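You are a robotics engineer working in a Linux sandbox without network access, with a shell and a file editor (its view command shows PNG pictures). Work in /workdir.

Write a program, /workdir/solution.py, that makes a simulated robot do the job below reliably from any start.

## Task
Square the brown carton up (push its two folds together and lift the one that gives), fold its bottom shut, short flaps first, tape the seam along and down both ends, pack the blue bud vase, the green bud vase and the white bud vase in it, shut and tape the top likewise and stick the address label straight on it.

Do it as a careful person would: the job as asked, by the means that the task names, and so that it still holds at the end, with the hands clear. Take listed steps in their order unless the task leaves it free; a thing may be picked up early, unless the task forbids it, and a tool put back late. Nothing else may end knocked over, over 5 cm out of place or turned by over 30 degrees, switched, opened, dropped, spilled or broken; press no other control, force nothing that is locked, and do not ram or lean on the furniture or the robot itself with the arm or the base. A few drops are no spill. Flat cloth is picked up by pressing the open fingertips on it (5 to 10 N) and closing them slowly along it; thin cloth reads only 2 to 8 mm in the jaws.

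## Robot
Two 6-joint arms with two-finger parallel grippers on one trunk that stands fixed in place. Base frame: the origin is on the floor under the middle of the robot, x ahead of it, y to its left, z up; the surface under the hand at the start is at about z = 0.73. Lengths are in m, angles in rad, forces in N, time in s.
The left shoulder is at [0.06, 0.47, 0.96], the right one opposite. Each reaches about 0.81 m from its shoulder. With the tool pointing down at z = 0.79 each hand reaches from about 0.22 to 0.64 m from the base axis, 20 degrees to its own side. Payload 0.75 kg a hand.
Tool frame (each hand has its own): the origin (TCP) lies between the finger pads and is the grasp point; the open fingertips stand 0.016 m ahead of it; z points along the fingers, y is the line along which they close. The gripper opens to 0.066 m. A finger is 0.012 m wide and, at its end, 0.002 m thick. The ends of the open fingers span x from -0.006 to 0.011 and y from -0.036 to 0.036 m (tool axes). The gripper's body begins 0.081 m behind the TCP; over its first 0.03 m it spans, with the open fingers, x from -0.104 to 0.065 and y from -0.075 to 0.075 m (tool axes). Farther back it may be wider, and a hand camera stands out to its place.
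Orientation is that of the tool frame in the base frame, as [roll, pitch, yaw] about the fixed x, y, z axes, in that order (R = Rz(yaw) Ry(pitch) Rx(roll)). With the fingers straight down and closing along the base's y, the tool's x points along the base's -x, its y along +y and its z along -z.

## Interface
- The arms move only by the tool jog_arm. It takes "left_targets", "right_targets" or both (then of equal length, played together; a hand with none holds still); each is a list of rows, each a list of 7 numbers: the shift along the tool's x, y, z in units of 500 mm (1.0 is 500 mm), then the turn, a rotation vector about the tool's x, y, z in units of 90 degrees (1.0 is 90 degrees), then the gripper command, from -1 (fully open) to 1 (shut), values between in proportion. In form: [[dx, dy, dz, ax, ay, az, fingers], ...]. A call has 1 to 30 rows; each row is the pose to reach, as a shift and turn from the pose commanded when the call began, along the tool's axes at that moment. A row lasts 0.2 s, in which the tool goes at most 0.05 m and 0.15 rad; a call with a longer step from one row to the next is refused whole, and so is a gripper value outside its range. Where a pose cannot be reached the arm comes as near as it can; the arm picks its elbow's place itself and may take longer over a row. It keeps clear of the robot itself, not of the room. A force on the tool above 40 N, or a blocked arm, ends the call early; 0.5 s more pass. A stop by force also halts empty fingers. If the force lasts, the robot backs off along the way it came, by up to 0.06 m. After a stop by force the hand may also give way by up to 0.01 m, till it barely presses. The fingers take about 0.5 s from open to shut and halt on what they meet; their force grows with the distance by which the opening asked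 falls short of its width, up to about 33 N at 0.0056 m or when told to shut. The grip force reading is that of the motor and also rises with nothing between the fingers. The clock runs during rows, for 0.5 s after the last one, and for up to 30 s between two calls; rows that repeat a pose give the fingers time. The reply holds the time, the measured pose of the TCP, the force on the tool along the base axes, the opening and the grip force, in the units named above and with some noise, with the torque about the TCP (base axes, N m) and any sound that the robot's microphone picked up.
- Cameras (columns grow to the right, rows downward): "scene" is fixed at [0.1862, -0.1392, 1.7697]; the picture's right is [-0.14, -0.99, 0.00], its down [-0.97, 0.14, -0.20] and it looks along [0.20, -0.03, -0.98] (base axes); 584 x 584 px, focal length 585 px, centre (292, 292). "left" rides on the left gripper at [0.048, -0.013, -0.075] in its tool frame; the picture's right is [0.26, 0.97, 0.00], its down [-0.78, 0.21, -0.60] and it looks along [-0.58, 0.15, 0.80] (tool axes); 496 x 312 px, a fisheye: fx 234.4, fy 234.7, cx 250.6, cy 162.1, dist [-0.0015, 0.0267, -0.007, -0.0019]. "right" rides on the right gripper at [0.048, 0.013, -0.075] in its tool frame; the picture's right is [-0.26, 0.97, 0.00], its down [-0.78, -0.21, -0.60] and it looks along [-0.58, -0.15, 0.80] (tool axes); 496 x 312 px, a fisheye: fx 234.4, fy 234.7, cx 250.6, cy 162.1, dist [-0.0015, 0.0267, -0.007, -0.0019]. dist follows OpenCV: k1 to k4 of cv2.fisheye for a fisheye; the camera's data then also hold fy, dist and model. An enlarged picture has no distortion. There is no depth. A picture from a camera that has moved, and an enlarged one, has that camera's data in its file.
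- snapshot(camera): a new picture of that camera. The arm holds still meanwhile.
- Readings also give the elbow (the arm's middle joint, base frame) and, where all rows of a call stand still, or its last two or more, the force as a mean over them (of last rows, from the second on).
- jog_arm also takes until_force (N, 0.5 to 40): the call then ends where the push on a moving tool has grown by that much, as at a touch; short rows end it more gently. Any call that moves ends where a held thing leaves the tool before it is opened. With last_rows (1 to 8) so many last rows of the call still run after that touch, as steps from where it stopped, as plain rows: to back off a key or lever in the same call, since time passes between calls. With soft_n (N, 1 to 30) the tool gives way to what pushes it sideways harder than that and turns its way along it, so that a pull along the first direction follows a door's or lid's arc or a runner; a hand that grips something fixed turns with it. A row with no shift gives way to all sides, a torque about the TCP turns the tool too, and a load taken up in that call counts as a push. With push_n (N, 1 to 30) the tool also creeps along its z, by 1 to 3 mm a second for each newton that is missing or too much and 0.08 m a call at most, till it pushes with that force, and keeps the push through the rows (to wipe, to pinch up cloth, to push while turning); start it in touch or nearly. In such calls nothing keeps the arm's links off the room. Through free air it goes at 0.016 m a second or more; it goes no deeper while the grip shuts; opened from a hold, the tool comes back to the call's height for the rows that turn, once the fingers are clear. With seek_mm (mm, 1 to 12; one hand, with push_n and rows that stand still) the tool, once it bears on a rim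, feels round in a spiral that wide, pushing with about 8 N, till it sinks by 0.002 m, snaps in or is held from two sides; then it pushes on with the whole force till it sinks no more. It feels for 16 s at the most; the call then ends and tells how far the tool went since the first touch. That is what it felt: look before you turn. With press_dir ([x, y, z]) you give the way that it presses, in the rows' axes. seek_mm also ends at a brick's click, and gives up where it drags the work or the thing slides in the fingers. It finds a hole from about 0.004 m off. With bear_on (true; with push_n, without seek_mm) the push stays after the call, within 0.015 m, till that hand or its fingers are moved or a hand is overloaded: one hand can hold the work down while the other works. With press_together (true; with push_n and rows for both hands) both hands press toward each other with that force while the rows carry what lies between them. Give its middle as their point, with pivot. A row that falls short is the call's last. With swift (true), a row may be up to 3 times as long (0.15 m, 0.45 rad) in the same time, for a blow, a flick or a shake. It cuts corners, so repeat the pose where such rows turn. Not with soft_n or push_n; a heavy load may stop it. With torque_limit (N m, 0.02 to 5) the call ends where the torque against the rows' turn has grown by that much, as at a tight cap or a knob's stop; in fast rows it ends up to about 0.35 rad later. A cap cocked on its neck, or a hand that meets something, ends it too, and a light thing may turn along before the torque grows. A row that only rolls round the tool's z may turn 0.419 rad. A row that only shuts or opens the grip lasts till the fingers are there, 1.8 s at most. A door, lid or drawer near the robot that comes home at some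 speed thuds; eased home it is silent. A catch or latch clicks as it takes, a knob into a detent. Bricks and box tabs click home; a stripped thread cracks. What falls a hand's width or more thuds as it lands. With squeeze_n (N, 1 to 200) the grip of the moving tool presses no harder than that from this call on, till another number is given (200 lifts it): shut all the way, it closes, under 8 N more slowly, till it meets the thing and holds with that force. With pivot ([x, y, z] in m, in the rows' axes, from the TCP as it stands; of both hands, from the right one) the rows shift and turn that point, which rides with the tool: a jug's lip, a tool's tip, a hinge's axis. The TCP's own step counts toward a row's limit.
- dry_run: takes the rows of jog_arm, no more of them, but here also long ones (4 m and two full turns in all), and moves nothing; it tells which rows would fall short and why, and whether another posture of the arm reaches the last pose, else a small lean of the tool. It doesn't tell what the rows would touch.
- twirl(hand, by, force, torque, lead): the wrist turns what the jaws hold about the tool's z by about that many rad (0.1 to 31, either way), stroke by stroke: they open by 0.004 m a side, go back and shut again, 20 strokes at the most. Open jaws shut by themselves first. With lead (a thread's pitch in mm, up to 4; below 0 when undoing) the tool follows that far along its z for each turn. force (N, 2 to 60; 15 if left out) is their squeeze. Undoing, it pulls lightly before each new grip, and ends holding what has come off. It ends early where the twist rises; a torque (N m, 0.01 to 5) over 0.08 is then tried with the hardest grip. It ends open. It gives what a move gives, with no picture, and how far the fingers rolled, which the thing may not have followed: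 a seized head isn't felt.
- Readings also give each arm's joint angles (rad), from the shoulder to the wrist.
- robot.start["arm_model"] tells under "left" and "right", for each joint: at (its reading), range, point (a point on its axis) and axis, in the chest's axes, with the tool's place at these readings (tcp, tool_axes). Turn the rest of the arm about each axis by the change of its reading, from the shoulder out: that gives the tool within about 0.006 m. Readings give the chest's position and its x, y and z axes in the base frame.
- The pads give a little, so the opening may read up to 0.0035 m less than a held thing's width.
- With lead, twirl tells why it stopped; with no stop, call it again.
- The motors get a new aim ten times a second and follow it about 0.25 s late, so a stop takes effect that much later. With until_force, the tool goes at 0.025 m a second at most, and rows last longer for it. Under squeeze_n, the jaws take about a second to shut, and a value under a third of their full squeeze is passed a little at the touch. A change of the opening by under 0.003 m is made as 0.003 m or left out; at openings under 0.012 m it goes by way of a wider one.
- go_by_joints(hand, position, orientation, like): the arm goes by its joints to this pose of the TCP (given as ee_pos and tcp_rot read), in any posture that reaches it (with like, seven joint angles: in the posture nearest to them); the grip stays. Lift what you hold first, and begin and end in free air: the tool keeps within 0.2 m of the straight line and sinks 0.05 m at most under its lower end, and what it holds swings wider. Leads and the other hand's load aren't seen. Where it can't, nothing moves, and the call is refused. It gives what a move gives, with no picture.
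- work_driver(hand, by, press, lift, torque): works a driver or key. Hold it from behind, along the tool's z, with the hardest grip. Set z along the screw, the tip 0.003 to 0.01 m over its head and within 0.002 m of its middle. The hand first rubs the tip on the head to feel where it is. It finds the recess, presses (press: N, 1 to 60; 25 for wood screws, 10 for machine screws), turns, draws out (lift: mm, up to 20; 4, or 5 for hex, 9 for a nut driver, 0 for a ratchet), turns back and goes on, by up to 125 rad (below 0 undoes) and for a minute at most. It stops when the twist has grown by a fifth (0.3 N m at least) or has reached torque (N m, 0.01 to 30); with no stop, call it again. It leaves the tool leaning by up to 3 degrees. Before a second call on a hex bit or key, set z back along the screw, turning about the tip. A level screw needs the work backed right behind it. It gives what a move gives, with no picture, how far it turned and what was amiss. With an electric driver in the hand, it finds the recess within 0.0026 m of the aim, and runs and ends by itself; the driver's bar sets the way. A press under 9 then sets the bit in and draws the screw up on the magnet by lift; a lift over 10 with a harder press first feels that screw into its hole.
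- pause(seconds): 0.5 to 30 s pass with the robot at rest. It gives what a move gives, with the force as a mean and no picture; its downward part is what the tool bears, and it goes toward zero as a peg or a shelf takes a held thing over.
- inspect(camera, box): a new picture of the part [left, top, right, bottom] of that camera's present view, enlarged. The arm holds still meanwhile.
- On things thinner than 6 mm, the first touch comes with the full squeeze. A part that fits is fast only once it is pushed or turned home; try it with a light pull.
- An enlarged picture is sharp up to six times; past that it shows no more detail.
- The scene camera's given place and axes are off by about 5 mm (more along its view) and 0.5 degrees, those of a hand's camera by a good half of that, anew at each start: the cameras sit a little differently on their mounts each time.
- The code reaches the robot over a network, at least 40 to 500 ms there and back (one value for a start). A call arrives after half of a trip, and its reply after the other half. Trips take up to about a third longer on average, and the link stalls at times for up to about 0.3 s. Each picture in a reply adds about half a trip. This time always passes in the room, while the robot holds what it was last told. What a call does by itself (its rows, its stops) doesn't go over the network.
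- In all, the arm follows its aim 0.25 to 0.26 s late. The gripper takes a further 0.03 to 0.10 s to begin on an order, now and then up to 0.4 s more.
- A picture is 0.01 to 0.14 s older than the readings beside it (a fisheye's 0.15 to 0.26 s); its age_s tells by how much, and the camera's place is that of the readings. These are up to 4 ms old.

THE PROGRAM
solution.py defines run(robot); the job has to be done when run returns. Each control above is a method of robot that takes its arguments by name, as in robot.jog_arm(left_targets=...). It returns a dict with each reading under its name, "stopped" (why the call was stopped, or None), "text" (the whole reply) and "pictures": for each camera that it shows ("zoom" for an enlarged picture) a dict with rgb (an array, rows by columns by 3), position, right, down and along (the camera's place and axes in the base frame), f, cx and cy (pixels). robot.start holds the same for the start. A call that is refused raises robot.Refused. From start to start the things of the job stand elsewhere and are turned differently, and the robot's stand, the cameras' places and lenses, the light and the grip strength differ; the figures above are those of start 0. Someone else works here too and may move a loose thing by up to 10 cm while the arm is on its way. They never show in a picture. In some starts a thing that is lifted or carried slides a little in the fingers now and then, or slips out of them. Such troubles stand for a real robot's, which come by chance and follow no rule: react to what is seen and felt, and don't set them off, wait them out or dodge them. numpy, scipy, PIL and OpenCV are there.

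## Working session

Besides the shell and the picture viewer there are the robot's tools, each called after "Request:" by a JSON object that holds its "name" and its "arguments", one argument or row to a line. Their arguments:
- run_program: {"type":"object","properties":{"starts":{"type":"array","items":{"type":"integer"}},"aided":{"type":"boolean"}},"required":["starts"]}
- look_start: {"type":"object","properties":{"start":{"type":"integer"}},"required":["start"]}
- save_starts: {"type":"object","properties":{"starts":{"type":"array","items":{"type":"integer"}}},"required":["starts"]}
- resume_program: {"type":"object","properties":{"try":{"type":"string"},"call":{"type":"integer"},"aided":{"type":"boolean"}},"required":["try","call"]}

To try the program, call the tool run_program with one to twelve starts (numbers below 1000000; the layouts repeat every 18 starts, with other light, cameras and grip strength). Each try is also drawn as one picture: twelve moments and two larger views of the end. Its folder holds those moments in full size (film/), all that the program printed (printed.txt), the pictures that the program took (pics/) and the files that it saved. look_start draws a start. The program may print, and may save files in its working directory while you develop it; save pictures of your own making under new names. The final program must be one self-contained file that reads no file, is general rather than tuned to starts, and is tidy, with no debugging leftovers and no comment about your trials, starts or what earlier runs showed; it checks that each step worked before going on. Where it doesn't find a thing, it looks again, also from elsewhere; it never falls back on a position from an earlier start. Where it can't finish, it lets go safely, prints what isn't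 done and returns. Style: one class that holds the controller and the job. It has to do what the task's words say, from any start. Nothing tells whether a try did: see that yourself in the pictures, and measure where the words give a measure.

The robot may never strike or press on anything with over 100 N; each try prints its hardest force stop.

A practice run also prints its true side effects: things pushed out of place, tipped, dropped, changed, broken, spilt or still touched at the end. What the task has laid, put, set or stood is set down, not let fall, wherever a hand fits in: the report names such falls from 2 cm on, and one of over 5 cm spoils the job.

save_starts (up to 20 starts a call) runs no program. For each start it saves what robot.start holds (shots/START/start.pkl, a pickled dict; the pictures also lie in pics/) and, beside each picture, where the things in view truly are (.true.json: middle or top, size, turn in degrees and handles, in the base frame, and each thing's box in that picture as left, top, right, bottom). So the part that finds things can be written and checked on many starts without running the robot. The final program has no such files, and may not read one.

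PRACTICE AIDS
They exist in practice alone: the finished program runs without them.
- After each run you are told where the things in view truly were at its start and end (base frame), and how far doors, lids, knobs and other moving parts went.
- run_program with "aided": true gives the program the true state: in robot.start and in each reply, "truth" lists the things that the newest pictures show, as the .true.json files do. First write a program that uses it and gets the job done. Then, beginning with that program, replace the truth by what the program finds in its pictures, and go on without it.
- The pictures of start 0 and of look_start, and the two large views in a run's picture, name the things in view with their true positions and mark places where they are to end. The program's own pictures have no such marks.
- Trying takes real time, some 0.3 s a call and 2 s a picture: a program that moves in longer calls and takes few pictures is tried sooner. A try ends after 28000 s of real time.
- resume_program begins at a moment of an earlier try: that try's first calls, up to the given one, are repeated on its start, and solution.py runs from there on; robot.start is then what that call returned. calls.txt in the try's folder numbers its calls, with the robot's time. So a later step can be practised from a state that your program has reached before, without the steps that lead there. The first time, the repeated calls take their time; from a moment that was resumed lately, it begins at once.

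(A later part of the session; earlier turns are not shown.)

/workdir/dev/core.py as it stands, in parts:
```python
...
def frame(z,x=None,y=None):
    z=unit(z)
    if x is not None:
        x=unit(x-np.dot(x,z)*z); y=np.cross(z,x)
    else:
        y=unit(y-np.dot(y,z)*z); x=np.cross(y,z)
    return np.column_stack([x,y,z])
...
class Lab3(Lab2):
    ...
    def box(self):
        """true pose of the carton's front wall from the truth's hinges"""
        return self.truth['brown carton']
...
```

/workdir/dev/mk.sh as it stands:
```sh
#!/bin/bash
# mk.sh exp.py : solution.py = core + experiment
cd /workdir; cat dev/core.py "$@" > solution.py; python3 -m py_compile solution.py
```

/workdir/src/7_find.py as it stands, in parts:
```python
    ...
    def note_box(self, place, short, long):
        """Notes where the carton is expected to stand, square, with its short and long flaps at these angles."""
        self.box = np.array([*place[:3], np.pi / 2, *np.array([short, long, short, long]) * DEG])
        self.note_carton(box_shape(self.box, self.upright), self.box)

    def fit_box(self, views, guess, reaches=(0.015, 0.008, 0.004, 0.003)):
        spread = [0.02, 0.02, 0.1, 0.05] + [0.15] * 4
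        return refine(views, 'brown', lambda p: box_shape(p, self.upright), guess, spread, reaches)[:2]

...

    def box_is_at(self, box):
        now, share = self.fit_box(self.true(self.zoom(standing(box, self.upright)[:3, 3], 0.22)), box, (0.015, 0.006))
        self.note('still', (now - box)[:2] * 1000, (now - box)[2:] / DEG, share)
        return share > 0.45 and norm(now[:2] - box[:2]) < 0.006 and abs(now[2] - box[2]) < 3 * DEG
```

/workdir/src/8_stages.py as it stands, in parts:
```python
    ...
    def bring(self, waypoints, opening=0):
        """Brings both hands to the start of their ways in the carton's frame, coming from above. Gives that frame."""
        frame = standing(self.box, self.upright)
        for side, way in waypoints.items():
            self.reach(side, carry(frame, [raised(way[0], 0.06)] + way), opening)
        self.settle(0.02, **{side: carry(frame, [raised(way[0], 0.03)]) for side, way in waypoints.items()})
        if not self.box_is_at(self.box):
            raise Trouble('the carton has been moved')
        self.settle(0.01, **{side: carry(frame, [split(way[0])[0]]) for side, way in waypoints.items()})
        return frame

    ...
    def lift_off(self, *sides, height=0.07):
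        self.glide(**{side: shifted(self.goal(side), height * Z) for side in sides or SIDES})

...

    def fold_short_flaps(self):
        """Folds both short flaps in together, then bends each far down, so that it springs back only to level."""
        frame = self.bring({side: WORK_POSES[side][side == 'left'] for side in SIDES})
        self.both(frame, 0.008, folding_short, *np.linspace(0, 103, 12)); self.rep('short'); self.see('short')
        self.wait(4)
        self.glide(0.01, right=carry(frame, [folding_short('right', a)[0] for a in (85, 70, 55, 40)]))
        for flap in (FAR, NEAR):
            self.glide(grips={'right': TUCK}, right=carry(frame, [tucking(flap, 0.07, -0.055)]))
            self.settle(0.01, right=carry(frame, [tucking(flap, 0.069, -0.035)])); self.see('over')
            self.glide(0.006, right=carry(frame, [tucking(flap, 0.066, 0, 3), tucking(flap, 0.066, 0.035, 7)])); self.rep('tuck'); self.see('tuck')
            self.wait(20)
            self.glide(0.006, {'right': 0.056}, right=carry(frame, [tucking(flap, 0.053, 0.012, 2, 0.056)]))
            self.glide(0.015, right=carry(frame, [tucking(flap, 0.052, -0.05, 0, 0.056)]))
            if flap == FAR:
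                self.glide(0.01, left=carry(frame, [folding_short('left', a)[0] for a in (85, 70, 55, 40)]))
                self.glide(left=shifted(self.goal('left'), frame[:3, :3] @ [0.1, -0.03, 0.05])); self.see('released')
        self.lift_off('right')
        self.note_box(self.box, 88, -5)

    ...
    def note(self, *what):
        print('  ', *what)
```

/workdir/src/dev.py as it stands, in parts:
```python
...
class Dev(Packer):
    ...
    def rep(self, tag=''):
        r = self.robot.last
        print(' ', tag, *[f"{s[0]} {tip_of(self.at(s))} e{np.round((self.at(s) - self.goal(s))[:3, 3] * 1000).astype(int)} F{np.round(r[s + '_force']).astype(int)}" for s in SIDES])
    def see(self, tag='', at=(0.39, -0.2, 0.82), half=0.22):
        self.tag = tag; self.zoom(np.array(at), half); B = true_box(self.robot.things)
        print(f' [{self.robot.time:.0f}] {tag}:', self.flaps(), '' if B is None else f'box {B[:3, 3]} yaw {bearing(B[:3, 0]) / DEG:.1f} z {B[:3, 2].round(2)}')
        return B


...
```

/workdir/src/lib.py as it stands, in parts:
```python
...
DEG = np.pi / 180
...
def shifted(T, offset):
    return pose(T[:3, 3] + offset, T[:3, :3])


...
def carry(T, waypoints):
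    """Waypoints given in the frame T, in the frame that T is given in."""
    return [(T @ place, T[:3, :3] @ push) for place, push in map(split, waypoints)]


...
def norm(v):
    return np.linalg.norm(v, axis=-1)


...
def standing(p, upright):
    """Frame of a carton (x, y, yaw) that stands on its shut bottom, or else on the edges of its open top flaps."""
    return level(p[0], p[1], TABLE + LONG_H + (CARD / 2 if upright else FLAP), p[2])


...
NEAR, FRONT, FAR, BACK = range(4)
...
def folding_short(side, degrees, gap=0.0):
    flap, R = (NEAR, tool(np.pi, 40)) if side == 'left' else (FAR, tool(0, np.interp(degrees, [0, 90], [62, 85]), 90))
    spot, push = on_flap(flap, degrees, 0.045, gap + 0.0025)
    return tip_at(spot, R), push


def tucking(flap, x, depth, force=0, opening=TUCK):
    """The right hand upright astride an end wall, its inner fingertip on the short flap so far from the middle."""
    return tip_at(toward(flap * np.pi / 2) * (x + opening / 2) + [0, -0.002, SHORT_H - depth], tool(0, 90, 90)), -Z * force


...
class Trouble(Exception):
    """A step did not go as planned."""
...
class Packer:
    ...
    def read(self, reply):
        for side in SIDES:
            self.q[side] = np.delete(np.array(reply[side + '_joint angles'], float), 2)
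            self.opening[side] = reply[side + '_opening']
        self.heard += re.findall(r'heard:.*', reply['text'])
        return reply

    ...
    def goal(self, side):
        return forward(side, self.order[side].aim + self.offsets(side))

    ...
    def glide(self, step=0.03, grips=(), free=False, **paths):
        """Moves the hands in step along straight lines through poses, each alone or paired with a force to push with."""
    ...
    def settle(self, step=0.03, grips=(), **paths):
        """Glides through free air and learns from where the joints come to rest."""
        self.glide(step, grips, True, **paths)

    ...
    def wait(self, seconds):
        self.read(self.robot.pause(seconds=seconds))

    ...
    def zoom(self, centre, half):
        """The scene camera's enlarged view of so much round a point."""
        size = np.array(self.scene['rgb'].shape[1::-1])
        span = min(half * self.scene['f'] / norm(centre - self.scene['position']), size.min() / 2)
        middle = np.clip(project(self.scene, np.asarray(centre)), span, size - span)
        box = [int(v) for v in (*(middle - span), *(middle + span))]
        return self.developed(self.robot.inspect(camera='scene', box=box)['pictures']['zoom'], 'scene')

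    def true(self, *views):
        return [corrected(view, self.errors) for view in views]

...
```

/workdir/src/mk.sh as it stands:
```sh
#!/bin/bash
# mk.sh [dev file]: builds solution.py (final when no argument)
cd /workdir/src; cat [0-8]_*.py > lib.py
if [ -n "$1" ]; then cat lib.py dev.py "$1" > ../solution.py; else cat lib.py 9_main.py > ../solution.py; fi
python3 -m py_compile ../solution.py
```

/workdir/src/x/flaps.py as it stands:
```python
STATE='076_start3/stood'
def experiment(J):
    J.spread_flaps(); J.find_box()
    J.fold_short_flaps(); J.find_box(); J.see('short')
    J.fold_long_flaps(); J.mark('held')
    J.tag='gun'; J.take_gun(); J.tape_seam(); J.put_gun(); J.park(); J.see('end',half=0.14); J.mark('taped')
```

Request:
{"name": "resume_program", "arguments": {
  "try": "076_start3",
  "call": 159,
  "aided": true
}}

```text
start 3: the program ran to its end; ended at 364 s after 60 calls; force stops 2, the hardest at 42 N; side effects: parcel left bottom is still touched; picture: runs/078_start3/film.png
truly, at the start (base frame, m): bud vase middle [0.38, 0.05, 0.777], turned 71.0 degrees; brown carton inside top [0.447, -0.244, 0.798], turned -109.0 degrees; bud vase middle [0.356, -0.044, 0.777], turned 71.0 degrees; bud vase middle [0.447, -0.019, 0.777], turned 71.0 degrees; address label middle [0.59, 0.017, 0.805], turned -110.0 degrees; brown carton back bottom flap middle [0.368, -0.354, 0.74], turned to 0.0 degrees (shut 90.0, open 0.0); brown carton back wall middle [0.445, -0.38, 0.74], turned to 178.0 degrees (shut 90.0, open 0.0); brown carton front bottom flap middle [0.41, -0.231, 0.732], turned to 0.0 degrees (shut 90.0, open 0.0); brown carton left bottom flap middle [0.425, -0.199, 0.738], turned to 0.0 degrees (shut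 90.0, open 0.0); brown carton left wall middle [0.498, -0.224, 0.738], turned to 2.0 degrees (shut 90.0, open 0.0); brown carton back top flap middle [0.522, -0.407, 0.74], turned to 0.0 degrees (shut 90.0, open 0.0); brown carton front top flap middle [0.564, -0.284, 0.732], turned to 0.0 degrees (shut 90.0, open 0.0); brown carton left top flap middle [0.571, -0.249, 0.738], turned to 0.0 degrees (shut 90.0, open 0.0); vase board middle [0.405, -0.01, 0.736], turned -109.0 degrees; red tape gun middle [0.47, -0.57, 0.759], turned -10.0 degrees
truly, at the end (base frame, m): brown carton middle [0.346, -0.231, 0.847], turned -41.0 degrees; bud vase middle [0.393, 0.086, 0.777], turned 71.0 degrees; brown carton inside top [0.389, -0.18, 0.889], turned -41.0 degrees; bud vase middle [0.369, -0.007, 0.777], turned 71.0 degrees; bud vase middle [0.46, 0.017, 0.777], turned 71.0 degrees; address label middle [0.59, 0.017, 0.805], turned -110.0 degrees; brown carton left bottom flap middle [0.337, -0.134, 0.887], turned to 93.1 degrees (shut 90.0, open 0.0); brown carton left wall middle [0.314, -0.114, 0.843], turned to 89.9 degrees (shut 90.0, open 0.0); brown carton back bottom flap middle [0.437, -0.122, 0.927], turned to -14.7 degrees (shut 90.0, open 0.0); brown carton front bottom flap middle [0.34, -0.233, 0.928], turned to -10.4 degrees (shut 90.0, open 0.0); brown carton back wall middle [0.434, -0.13, 0.847], turned to 90.1 degrees (shut 90.0, open 0.0); brown carton left top flap middle [0.316, -0.115, 0.766], turned to -0.0 degrees (shut 90.0, open 0.0); brown carton right bottom flap middle [0.44, -0.225, 0.896], turned to 85.9 degrees (shut 90.0, open 0.0); brown carton back top flap middle [0.434, -0.136, 0.766], turned to 7.7 degrees (shut 90.0, open 0.0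); brown carton front top flap middle [0.349, -0.233, 0.766], turned to 0.4 degrees (shut 90.0, open 0.0); brown carton right wall middle [0.467, -0.248, 0.851], turned to 89.9 degrees (shut 90.0, open 0.0)
truly, parts that move: brown carton back bottom flap turns from 90 (shut) to 0 (open) degrees: 0 at the start, -30 to 0 on the way, -14.7 at the end; brown carton back wall turns from 90 (shut) to 0 (open) degrees: 178 at the start, 87.1 to 178 on the way, 90.1 at the end; brown carton front bottom flap turns from 90 (shut) to 0 (open) degrees: 0 at the start, -24.1 to 0 on the way, -10.4 at the end; brown carton left bottom flap turns from 90 (shut) to 0 (open) degrees: 0 at the start, 0 to 117.8 on the way, 93.1 at the end; brown carton left wall turns from 90 (shut) to 0 (open) degrees: 2 at the start, 2 to 92.9 on the way, 89.9 at the end; brown carton back top flap turns from 90 (shut) to 0 (open) degrees: 0 at the start, 0 to 10.3 on the way, 7.7 at the end; brown carton front top flap turns from 90 (shut) to 0 (open) degrees: 0 at the start, -3.3 to 1.1 on the way, 0.4 at the end; brown carton left top flap turns from 90 (shut) to 0 (open) degrees: 0 at the start, 0 to 0 on the way, -0 at the end
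0 lw=92.4 rbf=0.0 rw=92.4 box [ 0.39  -0.196  0.844] yaw -35.3 z [ 0.  0. -1.]
   box [ 0.398 -0.194] [139.791  92.28    2.597 -11.641   2.536 -12.961] 0.8077544426494345
   still [-0.291  0.049] [-0.075 -0.08  -4.973  0.124 -0.07   0.31 ] 0.8695652173913043
  short l [ 0.356 -0.155  0.882] e[ 2  2 -1] F[ 1 -8  7] r [ 0.444 -0.234  0.882] e[ 2 -3  0] F[4 1 9]
 [312] short: bbf=-14.7 btf=1.4 bw=89.2 fbf=-10.5 lbf=108.3 ltf=-0.0 lw=90.8 rbf=102.8 rtf=0.0 rw=90.8 box [ 0.393 -0.192  0.844] yaw -40.8 z [-0.  0. -1.]
 [322] over: bbf=-14.7 btf=1.0 bw=89.1 fbf=-10.5 ftf=0.7 lbf=113.1 ltf=-0.0 lw=90.9 rbf=60.2 rw=90.9 box [ 0.39  -0.19   0.846] yaw -40.3 z [ 0.02 -0.01 -1.  ]
  tuck l [ 0.356 -0.153  0.875] e[ 1  3 -7] F[0 0 5] r [ 0.462 -0.247  0.85 ] e[-3  0 -4] F[3 2 9]
 [325] tuck: bbf=-14.7 btf=1.0 bw=89.7 fbf=-10.5 lbf=113.2 ltf=-0.0 lw=90.3 rbf=141.0 rtf=0.0 rw=90.3 box [ 0.389 -0.189  0.844] yaw -41.3 z [-0.  0. -1.]
 [353] released: bbf=-14.7 btf=0.9 bw=89.7 fbf=-10.4 ftf=0.7 lbf=70.3 lw=90.3 rbf=85.9 rtf=0.0 rw=90.3 box [ 0.389 -0.19   0.844] yaw -41.3 z [ 0. -0. -1.]
 [356] over: bbf=-14.7 btf=0.9 bw=89.7 fbf=-10.4 ftf=0.7 lbf=70.3 ltf=-0.0 lw=90.3 rbf=85.9 rw=90.3 box [ 0.389 -0.189  0.844] yaw -41.2 z [-0.  0. -1.]
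   >> 214 ['stopped in row 12 (right hand): the force on the tool passed its limit at 40 N (the readings are from after the stop); the commanded pose is now the m']
   >> 217 ['stopped in row 3 (right hand): the force on the tool passed its limit at 42 N (the readings are from after the stop); the commanded pose is now the me']
  ~~~~~~~~~~~~~~~~~~^^
  File "solution.py", line 1424, in fold_short_flaps
    self.glide(0.006, right=carry(frame, [tucking(flap, 0.066, 0, 3), tucking(flap, 0.066, 0.035, 7)])); self.rep('tuck'); self.see('tuck')
    ~~~~~~~~~~^^^^^^^^^^^^^^^^^^^^^^^^^^^^^^^^^^^^^^^^^^^^^^^^^^^^^^^^^^^^^^^^^^^^^^^^^^^^^^^^^^^^^^^^^
  File "solution.py", line 984, in glide
    self.play(self.in_short_rows(orders), grips)
    ~~~~~~~~~^^^^^^^^^^^^^^^^^^^^^^^^^^^^^^^^^^^
  File "solution.py", line 1579, in play
    super().play(orders, *a, **k); self.jot(orders, 'jog')
    ~~~~~~~~~~~~^^^^^^^^^^^^^^^^^
  File "solution.py", line 963, in play
    raise Trouble('an arm was stopped: ' + str(reply['stopped']))
<run_path>.Trouble: an arm was stopped: stopped in row 3 (right hand): the force on the tool passed its limit at 42 N (the readings are from after the stop); the commanded pose is now the measured one

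end 363.8 calls 219 real 56
```

```bash
cd /workdir; cat runs/078_start3/printed.txt | cut -c1-260; ls runs/078_start3/pics | tail -20; cat dev/tile.py
```

```text
   still [ 0.035 -0.226] [ 0.118 -0.127 -5.236 -0.221  0.217  0.473] 0.9117647058823529
  spread l [ 0.429 -0.097  0.93 ] e[-11  -5  -4] F[  4 -29   1] r [ 0.318 -0.26   0.934] e[ 0  1 -1] F[16 13  2]
 [270] spread: bbf=-29.2 btf=0.8 bw=87.6 fbf=-19.9 ftf=1.1 lbf=-0.0 ltf=-0.0 lw=92.4 rbf=0.0 rw=92.4 box [ 0.39  -0.196  0.844] yaw -35.3 z [ 0.  0. -1.]
   box [ 0.398 -0.194] [139.791  92.28    2.597 -11.641   2.536 -12.961] 0.8077544426494345
   still [-0.291  0.049] [-0.075 -0.08  -4.973  0.124 -0.07   0.31 ] 0.8695652173913043
  short l [ 0.356 -0.155  0.882] e[ 2  2 -1] F[ 1 -8  7] r [ 0.444 -0.234  0.882] e[ 2 -3  0] F[4 1 9]
 [312] short: bbf=-14.7 btf=1.4 bw=89.2 fbf=-10.5 lbf=108.3 ltf=-0.0 lw=90.8 rbf=102.8 rtf=0.0 rw=90.8 box [ 0.393 -0.192  0.844] yaw -40.8 z [-0.  0. -1.]
 [322] over: bbf=-14.7 btf=1.0 bw=89.1 fbf=-10.5 ftf=0.7 lbf=113.1 ltf=-0.0 lw=90.9 rbf=60.2 rw=90.9 box [ 0.39  -0.19   0.846] yaw -40.3 z [ 0.02 -0.01 -1.  ]
  tuck l [ 0.356 -0.153  0.875] e[ 1  3 -7] F[0 0 5] r [ 0.462 -0.247  0.85 ] e[-3  0 -4] F[3 2 9]
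 [325] tuck: bbf=-14.7 btf=1.0 bw=89.7 fbf=-10.5 lbf=113.2 ltf=-0.0 lw=90.3 rbf=141.0 rtf=0.0 rw=90.3 box [ 0.389 -0.189  0.844] yaw -41.3 z [-0.  0. -1.]
 [353] released: bbf=-14.7 btf=0.9 bw=89.7 fbf=-10.4 ftf=0.7 lbf=70.3 lw=90.3 rbf=85.9 rtf=0.0 rw=90.3 box [ 0.389 -0.19   0.844] yaw -41.3 z [ 0. -0. -1.]
 [356] over: bbf=-14.7 btf=0.9 bw=89.7 fbf=-10.4 ftf=0.7 lbf=70.3 ltf=-0.0 lw=90.3 rbf=85.9 rw=90.3 box [ 0.389 -0.189  0.844] yaw -41.2 z [-0.  0. -1.]
   >> 214 ['stopped in row 12 (right hand): the force on the tool passed its limit at 40 N (the readings are from after the stop); the commanded pose is now the m']
   >> 217 ['stopped in row 3 (right hand): the force on the tool passed its limit at 42 N (the readings are from after the stop); the commanded pose is now the me']
  ~~~~~~~~~~~~~~~~~~^^
  File "solution.py", line 1424, in fold_short_flaps
    self.glide(0.006, right=carry(frame, [tucking(flap, 0.066, 0, 3), tucking(flap, 0.066, 0.035, 7)])); self.rep('tuck'); self.see('tuck')
    ~~~~~~~~~~^^^^^^^^^^^^^^^^^^^^^^^^^^^^^^^^^^^^^^^^^^^^^^^^^^^^^^^^^^^^^^^^^^^^^^^^^^^^^^^^^^^^^^^^^
  File "solution.py", line 984, in glide
    self.play(self.in_short_rows(orders), grips)
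    ~~~~~~~~~^^^^^^^^^^^^^^^^^^^^^^^^^^^^^^^^^^^
  File "solution.py", line 1579, in play
    super().play(orders, *a, **k); self.jot(orders, 'jog')
    ~~~~~~~~~~~~^^^^^^^^^^^^^^^^^
  File "solution.py", line 963, in play
    raise Trouble('an arm was stopped: ' + str(reply['stopped']))
<run_path>.Trouble: an arm was stopped: stopped in row 3 (right hand): the force on the tool passed its limit at 42 N (the readings are from after the stop); the commanded pose is now the measured one

end 363.8 calls 219 real 56
205_zoom.json
205_zoom.png
212_zoom.json
212_zoom.png
216_left.json
216_left.png
221_right.json
221_right.png
231_zoom.json
231_zoom.png
234_zoom.json
234_zoom.png
240_zoom.json
240_zoom.png
242_zoom.json
242_zoom.png
249_zoom.json
249_zoom.png
252_zoom.json
252_zoom.png
import sys,cv2,numpy as np,glob
# tile.py out cols width files...
out,cols,w=sys.argv[1],int(sys.argv[2]),int(sys.argv[3])
ims=[]
for f in sys.argv[4:]:
    im=cv2.imread(f); s=w/im.shape[1]
    im=cv2.resize(im,(w,int(im.shape[0]*s)),interpolation=cv2.INTER_AREA if s<1 else cv2.INTER_CUBIC)
    cv2.putText(im,f.split('/')[-1][:-4],(4,16),0,0.5,(0,255,255),1)
    ims.append(im)
rows=[]
for i in range(0,len(ims),cols):
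    r=ims[i:i+cols]; h=max(x.shape[0] for x in r)
    r=[np.pad(x,((0,h-x.shape[0]),(0,0),(0,0))) for x in r]
    r+= [np.zeros((h,w,3),np.uint8)]*(cols-len(r))
    rows.append(np.hstack(r))
cv2.imwrite(out,np.vstack(rows))
```

View /workdir/runs/078_start3/film.png

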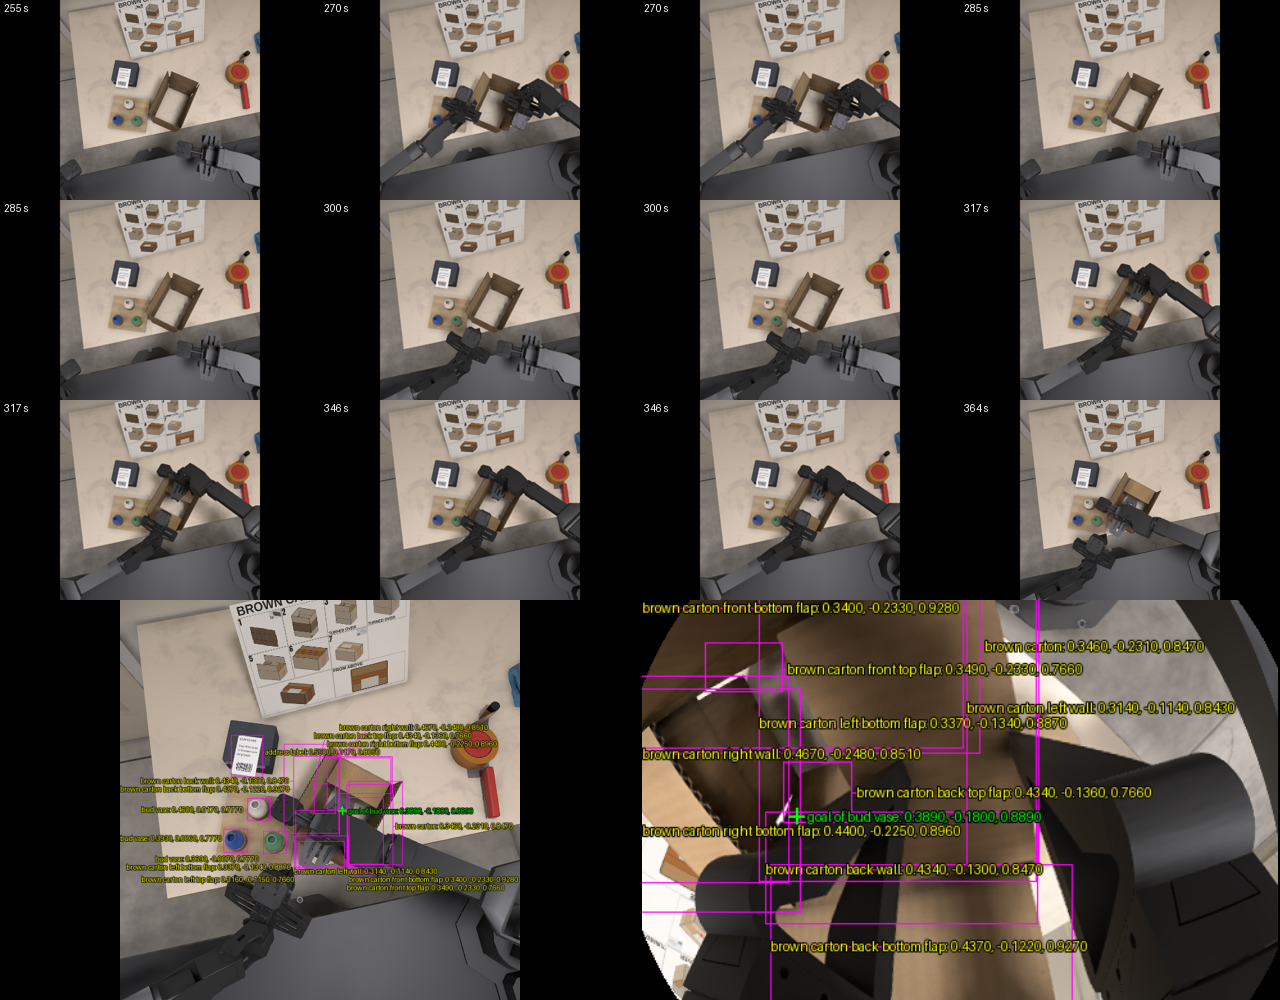

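```bash
cd /workdir; ls runs/078_start3/film | tail -5; python3 dev/tile.py view/a.png 3 420 runs/078_start3/pics/{234,240,242,249,252}_zoom.png runs/078_start3/film/$(ls runs/078_start3/film | tail -1); cat src/t9.py; cat src/t_util.py; tail -12 runs/078_start3/calls.txt | cut -c1-200
```

```text
07_317s.png
08_317s.png
09_346s.png
10_346s.png
11_364s.png
from t_util import *
S,D=shots(sys.argv[1])
for s,how,q,o,F,tag,m in D['log'][int(sys.argv[2]):]:
    e=D['errors'][ERRORS[s]][:6]; T=forward(s,q+e); G=forward(s,o[0]+e)
    print(s,how,tip_of(T),np.round((T-G)[:3,3]*1000),np.round(F[:3]),np.round(o[2]))
for v in S[-4:]:
    print(v['camera'],[(t['name'][13:],t['centre'],t.get('now')) for t in v['truth'] if 'wall' in t['name'] or t['name']=='brown carton'])
import sys,pickle,time,glob,json
sys.path.insert(0,'/workdir/dev')
from lay import things
sys.path.insert(0,'/workdir/src')
from lib import *
np.set_printoptions(precision=3,suppress=True,linewidth=200)
def prep(p,white=None):
    p=dict(p); 
    for k in('position','right','down','along'): p[k]=np.array(p[k])
    p['maps']=tint_maps(p['rgb'],table_colour(p) if white is None else white); return p
def draw(view,solids_list,crop=None):
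    im=np.ascontiguousarray(view['rgb'][:,:,::-1])
    for solids in solids_list:
        for u in outline(view,solids,0.008)[1]: cv2.circle(im,(int(u[0]),int(u[1])),1,(255,0,255),-1)
    return im
def tile(ims,cols,w,out='/workdir/view/a.png'):
    ims=[cv2.resize(i,(w,int(w*i.shape[0]/i.shape[1])),interpolation=cv2.INTER_AREA) for i in ims]; rows=[]
    for k in range(0,len(ims),cols):
        r=ims[k:k+cols]; h=max(i.shape[0] for i in r); row=np.zeros((h,w*cols,3),np.uint8)
        for j,i in enumerate(r): row[:i.shape[0],j*w:(j+1)*w]=i
        rows.append(row)
    cv2.imwrite(out,np.vstack(rows))
STARTS=list(range(18))+list(range(1001,1021))
def shots(run):
    D=pickle.load(open(f'/workdir/runs/{run}/shots.pkl','rb')); out=[]
    for v in D['shots']:
        v=dict(v); v['maps']=tint_maps(v['rgb'],v['white']); v['raw']=v; out.append(corrected(v,D['errors']))
    return out,D
208 351.2 s jog_arm
209 352.6 s jog_arm
210 352.8 s inspect
211 354.7 s jog_arm
212 355.9 s jog_arm
213 356.1 s inspect
214 359.1 s jog_arm
215 360.0 s go_by_joints
216 360.8 s go_by_joints
217 362.1 s jog_arm
218 362.9 s go_by_joints
219 363.8 s go_by_joints
```

View /workdir/view/a.png

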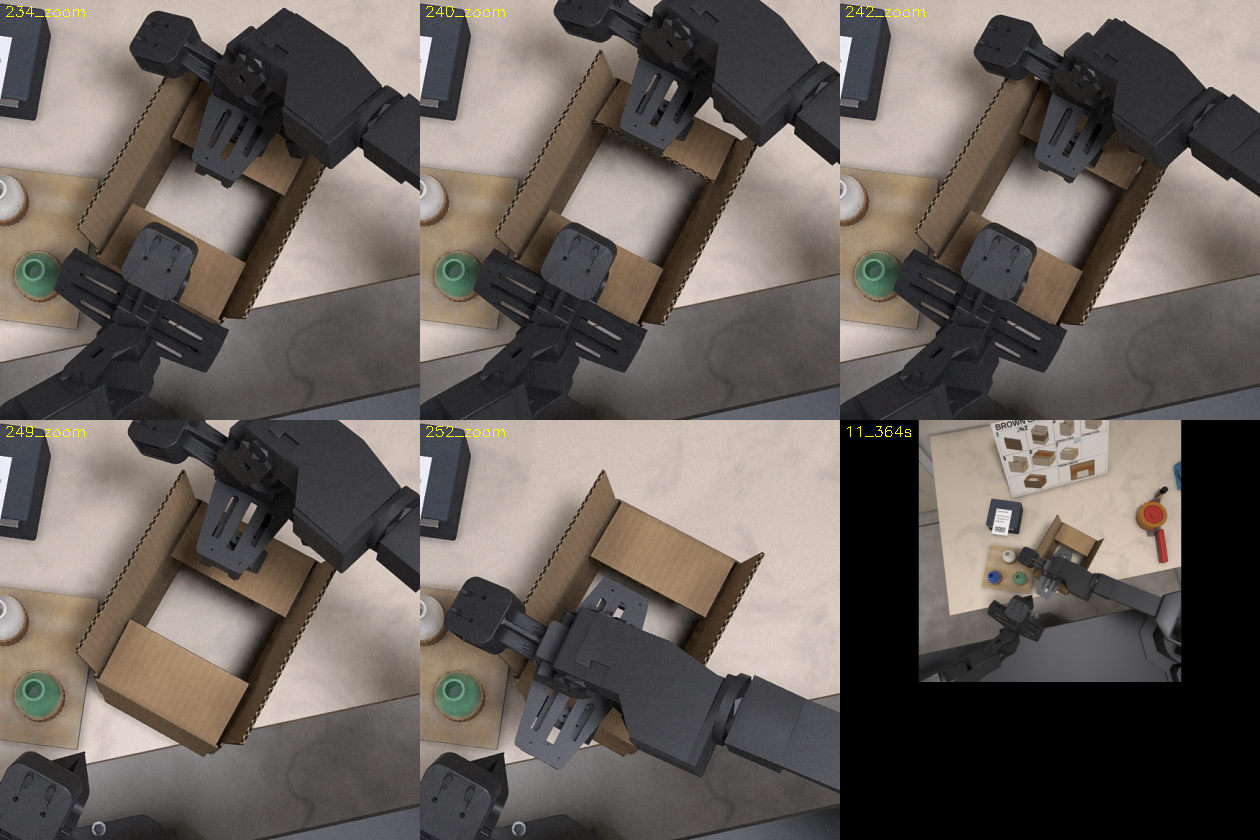

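```bash
cd /workdir/src; python3 - <<'E'
import re
s=open('7_find.py').read()
a=s.index('    def box_is_at')
s=s[:a]+'''    def follow_box(self, angles=None):
        """Checks with the scene camera that the carton has shifted little, and gives its frame as it stands now."""
        self.box[4:] = self.box[4:] if angles is None else np.array(angles) * DEG
        view = self.true(self.zoom(standing(self.box, self.upright)[:3, 3], 0.22))
        now, share = self.fit_box(view, self.box, (0.015, 0.008, 0.004))
        self.note('still', (now - self.box)[:2] * 1000, (now - self.box)[2:] / DEG, share)
        if share < 0.45 or norm(now[:2] - self.box[:2]) > 0.018 or abs(now[2] - self.box[2]) > 8 * DEG:
            raise Trouble('the carton has been moved')
        self.box[:3] = now[:3]
        return standing(self.box, self.upright)

'''
open('7_find.py','w').write(s)
s=open('8_stages.py').read()
s=s.replace('''        if not self.box_is_at(self.box):
            raise Trouble('the carton has been moved')
        self.settle(0.01, **{side: carry''','''        frame = self.follow_box()
        self.settle(0.01, **{side: carry''')
a=s.index("        for flap in (FAR, NEAR):"); b=s.index("        self.lift_off('right')\n        self.note_box(self.box, 88")
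s=s[:a]+'''        self.tuck(frame, FAR)
        self.glide(0.01, left=carry(frame, [folding_short('left', a)[0] for a in (85, 70, 55, 40)]))
        self.glide(left=shifted(self.goal('left'), frame[:3, :3] @ [0.1, -0.03, 0.05])); self.see('released')
        self.tuck(self.follow_box([70, self.box[4 + FRONT] / DEG, 86, self.box[4 + BACK] / DEG]), NEAR)
'''+s[b:]
s=s.replace('''    def fold_short_flaps(self):''','''    def tuck(self, frame, flap):
        """Bends a short flap far down with one finger; the other one, outside the wall, keeps the carton from sliding."""
        self.glide(grips={'right': 0.052}, right=carry(frame, [tucking(flap, 0.07, -0.055, 0, 0.052)]))
        self.settle(0.01, right=carry(frame, [tucking(flap, 0.067, -0.035, 0, 0.052)])); self.see('over')
        self.glide(0.006, right=carry(frame, [tucking(flap, 0.066, 0, 3, 0.052), tucking(flap, 0.066, 0.008, 5, 0.052)]))
        self.glide(0.005, {'right': 0.04}, right=carry(frame, [tucking(flap, 0.066, 0.033, 7, 0.04)])); self.rep('tuck'); self.see('tuck')
        self.wait(20)
        self.glide(0.006, {'right': 0.06}, right=carry(frame, [tucking(flap, 0.054, 0.012, 2, 0.06)]))
        self.glide(0.015, right=carry(frame, [tucking(flap, 0.054, -0.055, 0, 0.06)]))

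    def fold_short_flaps(self):''')
open('8_stages.py','w').write(s)
E
./mk.sh x/flaps.py
```

```text
(no output)
```

Request:
{"name": "resume_program", "arguments": {
  "try": "076_start3",
  "call": 159,
  "aided": true
}}

```text
start 3: the program ran to its end; ended at 541 s after 148 calls; force stops 0; side effects: none; picture: runs/079_start3/film.png
truly, at the start (base frame, m): bud vase middle [0.38, 0.05, 0.777], turned 71.0 degrees; brown carton inside top [0.447, -0.244, 0.798], turned -109.0 degrees; bud vase middle [0.356, -0.044, 0.777], turned 71.0 degrees; bud vase middle [0.447, -0.019, 0.777], turned 71.0 degrees; address label middle [0.59, 0.017, 0.805], turned -110.0 degrees; brown carton back bottom flap middle [0.368, -0.354, 0.74], turned to 0.0 degrees (shut 90.0, open 0.0); brown carton back wall middle [0.445, -0.38, 0.74], turned to 178.0 degrees (shut 90.0, open 0.0); brown carton front bottom flap middle [0.41, -0.231, 0.732], turned to 0.0 degrees (shut 90.0, open 0.0); brown carton left bottom flap middle [0.425, -0.199, 0.738], turned to 0.0 degrees (shut 90.0, open 0.0); brown carton left wall middle [0.498, -0.224, 0.738], turned to 2.0 degrees (shut 90.0, open 0.0); brown carton back top flap middle [0.522, -0.407, 0.74], turned to 0.0 degrees (shut 90.0, open 0.0); brown carton front top flap middle [0.564, -0.284, 0.732], turned to 0.0 degrees (shut 90.0, open 0.0); brown carton left top flap middle [0.571, -0.249, 0.738], turned to 0.0 degrees (shut 90.0, open 0.0); vase board middle [0.405, -0.01, 0.736], turned -109.0 degrees; red tape gun middle [0.47, -0.57, 0.759], turned -10.0 degrees
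truly, at the end (base frame, m): brown carton middle [0.346, -0.23, 0.844], turned -39.0 degrees; bud vase middle [0.393, 0.086, 0.777], turned 71.0 degrees; brown carton inside top [0.388, -0.179, 0.886], turned -39.0 degrees; bud vase middle [0.369, -0.007, 0.777], turned 71.0 degrees; bud vase middle [0.46, 0.017, 0.777], turned 71.0 degrees; address label middle [0.59, 0.017, 0.805], turned -110.0 degrees; brown carton left bottom flap middle [0.335, -0.136, 0.888], turned to 89.7 degrees (shut 90.0, open 0.0); brown carton front bottom flap middle [0.367, -0.205, 0.892], turned to 90.0 degrees (shut 90.0, open 0.0); brown carton left wall middle [0.309, -0.115, 0.844], turned to 89.3 degrees (shut 90.0, open 0.0); brown carton back bottom flap middle [0.41, -0.153, 0.892], turned to 90.0 degrees (shut 90.0, open 0.0); brown carton right bottom flap middle [0.442, -0.222, 0.888], turned to 89.7 degrees (shut 90.0, open 0.0); brown carton front top flap middle [0.346, -0.23, 0.763], turned to 0.7 degrees (shut 90.0, open 0.0); brown carton left top flap middle [0.309, -0.115, 0.767], turned to -0.0 degrees (shut 90.0, open 0.0); brown carton back wall middle [0.431, -0.128, 0.844], turned to 90.7 degrees (shut 90.0, open 0.0); brown carton right wall middle [0.467, -0.243, 0.844], turned to 89.3 degrees (shut 90.0, open 0.0); brown carton back top flap middle [0.431, -0.128, 0.763], turned to 0.6 degrees (shut 90.0, open 0.0)
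truly, parts that move: brown carton back bottom flap turns from 90 (shut) to 0 (open) degrees: 0 at the start, -28.5 to 90.4 on the way, 90 at the end; brown carton back wall turns from 90 (shut) to 0 (open) degrees: 178 at the start, 87.6 to 178 on the way, 90.7 at the end; brown carton front bottom flap turns from 90 (shut) to 0 (open) degrees: 0 at the start, -26.1 to 90.4 on the way, 90 at the end; brown carton left bottom flap turns from 90 (shut) to 0 (open) degrees: 0 at the start, 0 to 141.6 on the way, 89.7 at the end; brown carton left wall turns from 90 (shut) to 0 (open) degrees: 2 at the start, 2 to 92.4 on the way, 89.3 at the end; brown carton back top flap turns from 90 (shut) to 0 (open) degrees: 0 at the start, 0 to 1.6 on the way, 0.6 at the end; brown carton front top flap turns from 90 (shut) to 0 (open) degrees: 0 at the start, 0 to 2.2 on the way, 0.7 at the end; brown carton left top flap turns from 90 (shut) to 0 (open) degrees: 0 at the start, 0 to 0 on the way, -0 at the end
9805825242
  long l [ 0.384 -0.157  0.898] e[-2  0  1] F[ 5 -7 12] r [ 0.367 -0.185  0.901] e[ 1 -1  4] F[-2 -1 15]
 [418] long: bbf=90.4 btf=0.8 bw=90.7 fbf=90.4 ftf=0.6 lbf=90.0 ltf=-0.0 lw=89.3 rbf=90.0 rw=89.3 box [ 0.389 -0.179  0.844] yaw -39.4 z [-0.  0. -1.]
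  two l [ 0.359 -0.16   0.898] e[-3  2  1] F[ 11 -18   8] r [ 0.367 -0.184  0.9  ] e[1 0 3] F[-3  0 15]
 [430] two: bbf=90.4 btf=0.8 bw=90.7 fbf=90.4 ftf=0.6 lbf=90.0 ltf=-0.0 lw=89.3 rbf=90.0 rw=89.3 box [ 0.388 -0.179  0.844] yaw -39.2 z [ 0.  0. -1.]
  held l [ 0.358 -0.157  0.898] e[-4  5  1] F[  7 -11  13] r [ 0.335 -0.221  0.967] e[0 1 0] F[10  5  0]
 [432] held: bbf=90.4 btf=0.8 bw=90.7 fbf=90.4 ftf=0.6 lbf=90.0 ltf=-0.0 lw=89.3 rbf=90.0 rw=89.3 box [ 0.389 -0.178  0.844] yaw -39.4 z [ 0.  0. -1.]
MARK held call 254 t 433.6
   gun q [-0.392  0.055  2.362  1.001  0.22   1.892] [-0.392  0.476  2.381  2.605  0.367  0.247]
   handle 0.0219
 [465] gun: bbf=90.4 btf=0.8 bw=90.7 fbf=90.4 lbf=90.0 ltf=-0.0 lw=89.3 rbf=90.0 rw=89.3 box [ 0.389 -0.179  0.844] yaw -39.3 z [ 0.  0. -1.]
    gun slip [0.4 2.6 0.4] [ 4.  1. -2.] roller [-0.133  0.058  0.042] 0.0219 0 []
 [473] stuck: bbf=90.4 btf=0.8 bw=90.7 fbf=90.4 lbf=90.0 ltf=-0.0 lw=89.3 rbf=90.0 rw=89.3 box [ 0.388 -0.179  0.844] yaw -39.3 z [ 0.  0. -1.]
    gun slip [-0.8  2.5  1.5] [ 6.  4. -1.] roller [-0.122 -0.    -0.024] 0.0219 1 ['heard: rip, rip']
   >> 277 ['heard: snap']
 [483] half: bbf=90.4 btf=0.6 bw=90.7 fbf=90.4 lbf=90.0 ltf=-0.0 lw=89.3 rbf=90.0 rw=89.3 box [ 0.388 -0.179  0.844] yaw -39.1 z [-0.  0. -1.]
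    gun slip [ -4.6 -17.7   1.4] [-7.  6. 63.] roller [-0.006  0.066  0.019] 0.0222 3 ['heard: snap']
  aside l [ 0.402 -0.128  0.898] e[0 1 2] F[ 10 -14  21] r [ 0.427 -0.171  1.07 ] e[-7  4 -9] F[ 8  5 -2]
 [488] aside: bbf=90.3 btf=0.6 bw=90.7 fbf=90.3 lbf=90.0 ltf=-0.0 lw=89.3 rbf=90.0 rw=89.3 box [ 0.388 -0.179  0.844] yaw -39.1 z [-0.  0. -1.]
 [505] down: bbf=90.3 btf=0.6 bw=90.7 fbf=90.2 lbf=90.0 ltf=-0.0 lw=89.3 rbf=90.0 rw=89.3 box [ 0.388 -0.179  0.844] yaw -39.1 z [-0.  0. -1.]
    gun slip [ -1.4 -21.4  -0.6] [-13.  -5.  74.] roller [ 0.121  0.081 -0.049] 0.022 3 ['heard: snap']
 [513] taped: bbf=90.0 btf=0.6 bw=90.7 fbf=90.0 lbf=89.7 lw=89.3 rbf=89.7 rw=89.3 box [ 0.388 -0.179  0.844] yaw -39.3 z [ 0. -0. -1.]
 [539] end: bbf=90.0 btf=0.6 bw=90.7 fbf=90.0 ftf=0.7 lbf=89.7 ltf=-0.0 lw=89.3 rbf=89.7 rw=89.3 box [ 0.388 -0.179  0.844] yaw -39.3 z [-0.  0. -1.]
MARK taped call 307 t 540.8
end 540.8 calls 307 real 171
```

```bash
cd /workdir; head -22 runs/079_start3/printed.txt | cut -c1-240; F=$(ls runs/079_start3/pics/*.png | tail -13); python3 dev/tile.py view/a.png 4 400 $F
```

```text
   still [ 0.096 -0.327] [ 0.125 -0.167 -5.396 -0.117  0.317  0.538] 0.9037037037037037
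  spread l [ 0.429 -0.098  0.929] e[-11  -5  -5] F[  4 -28   1] r [ 0.317 -0.26   0.934] e[-1  1  0] F[16 14  2]
 [270] spread: bbf=-28.3 btf=0.8 bw=87.6 fbf=-22.2 ftf=2.2 lbf=-0.0 ltf=-0.0 lw=92.4 rbf=0.0 rw=92.4 box [ 0.391 -0.195  0.844] yaw -35.5 z [ 0.  0. -1.]
   box [ 0.402 -0.194] [142.803  92.278   2.13  -12.543   2.674 -10.96 ] 0.8048
   still [-0.242  0.022] [-0.153 -0.181 -4.728  0.156  0.074 -0.392] 0.8745387453874539
  short l [ 0.355 -0.158  0.882] e[-1  1 -1] F[ 2 -7  8] r [ 0.449 -0.231  0.88 ] e[ 2 -2 -3] F[4 0 8]
 [312] short: bbf=-13.3 btf=1.6 bw=88.9 fbf=-11.6 lbf=107.1 ltf=-0.0 lw=91.1 rbf=107.0 rtf=0.0 rw=91.1 box [ 0.396 -0.191  0.844] yaw -37.9 z [-0.  0. -1.]
 [322] over: bbf=-13.3 btf=1.2 bw=89.4 fbf=-11.6 ftf=0.6 lbf=112.4 ltf=-0.0 lw=90.6 rbf=62.1 rw=90.6 box [ 0.394 -0.19   0.845] yaw -37.3 z [ 0.01 -0.01 -1.  ]
  tuck l [ 0.355 -0.156  0.876] e[-2  3 -7] F[0 1 5] r [ 0.468 -0.244  0.848] e[-4  0 -7] F[4 3 7]
 [327] tuck: bbf=-13.3 btf=0.9 bw=89.8 fbf=-11.6 lbf=113.3 ltf=-0.0 lw=90.2 rbf=141.5 rtf=0.0 rw=90.2 box [ 0.392 -0.19   0.844] yaw -38.5 z [ 0.  0. -1.]
 [354] released: bbf=-13.3 btf=0.9 bw=90.0 fbf=-11.5 ftf=1.0 lbf=70.4 lw=90.0 rbf=86.0 rtf=0.0 rw=90.0 box [ 0.393 -0.191  0.844] yaw -38.3 z [ 0. -0. -1.]
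   still [-3.641  1.737] [-0.759 -3.081 -6.178 -0.228  4.679  0.196] 0.8461538461538461
 [358] over: bbf=-13.3 btf=0.9 bw=90.0 fbf=-11.5 ftf=1.0 lbf=70.4 ltf=-0.0 lw=90.0 rbf=86.0 rw=90.0 box [ 0.393 -0.19   0.844] yaw -38.3 z [-0.  0. -1.]
  tuck l [ 0.28  -0.062  0.975] e[0 1 0] F[  3 -11  -2] r [ 0.332 -0.141  0.849] e[ 0 -3 -6] F[2 2 8]
 [362] tuck: bbf=-13.2 btf=0.8 bw=90.5 fbf=-11.5 ftf=1.0 lbf=139.9 ltf=-0.0 lw=89.5 rbf=85.9 rw=89.5 box [ 0.393 -0.191  0.844] yaw -38.0 z [-0.  0. -1.]
   box [ 0.392 -0.183] [140.886  88.403  95.305 -12.29   91.279 -12.836] 0.8198198198198198
 [403] short: bbf=-13.2 btf=0.6 bw=91.0 fbf=-11.5 ftf=1.0 lbf=85.5 ltf=-0.0 lw=89.0 rbf=85.9 rw=89.0 box [ 0.387 -0.182  0.844] yaw -39.2 z [-0. -0. -1.]
   still [-0.441  0.792] [ 0.561 -0.515 -2.805 -0.634 -0.687  2.787] 0.8155339805825242
  long l [ 0.384 -0.157  0.898] e[-2  0  1] F[ 5 -7 12] r [ 0.367 -0.185  0.901] e[ 1 -1  4] F[-2 -1 15]
 [418] long: bbf=90.4 btf=0.8 bw=90.7 fbf=90.4 ftf=0.6 lbf=90.0 ltf=-0.0 lw=89.3 rbf=90.0 rw=89.3 box [ 0.389 -0.179  0.844] yaw -39.4 z [-0.  0. -1.]
  two l [ 0.359 -0.16   0.898] e[-3  2  1] F[ 11 -18   8] r [ 0.367 -0.184  0.9  ] e[1 0 3] F[-3  0 15]
 [430] two: bbf=90.4 btf=0.8 bw=90.7 fbf=90.4 ftf=0.6 lbf=90.0 ltf=-0.0 lw=89.3 rbf=90.0 rw=89.3 box [ 0.388 -0.179  0.844] yaw -39.2 z [ 0.  0. -1.]
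```

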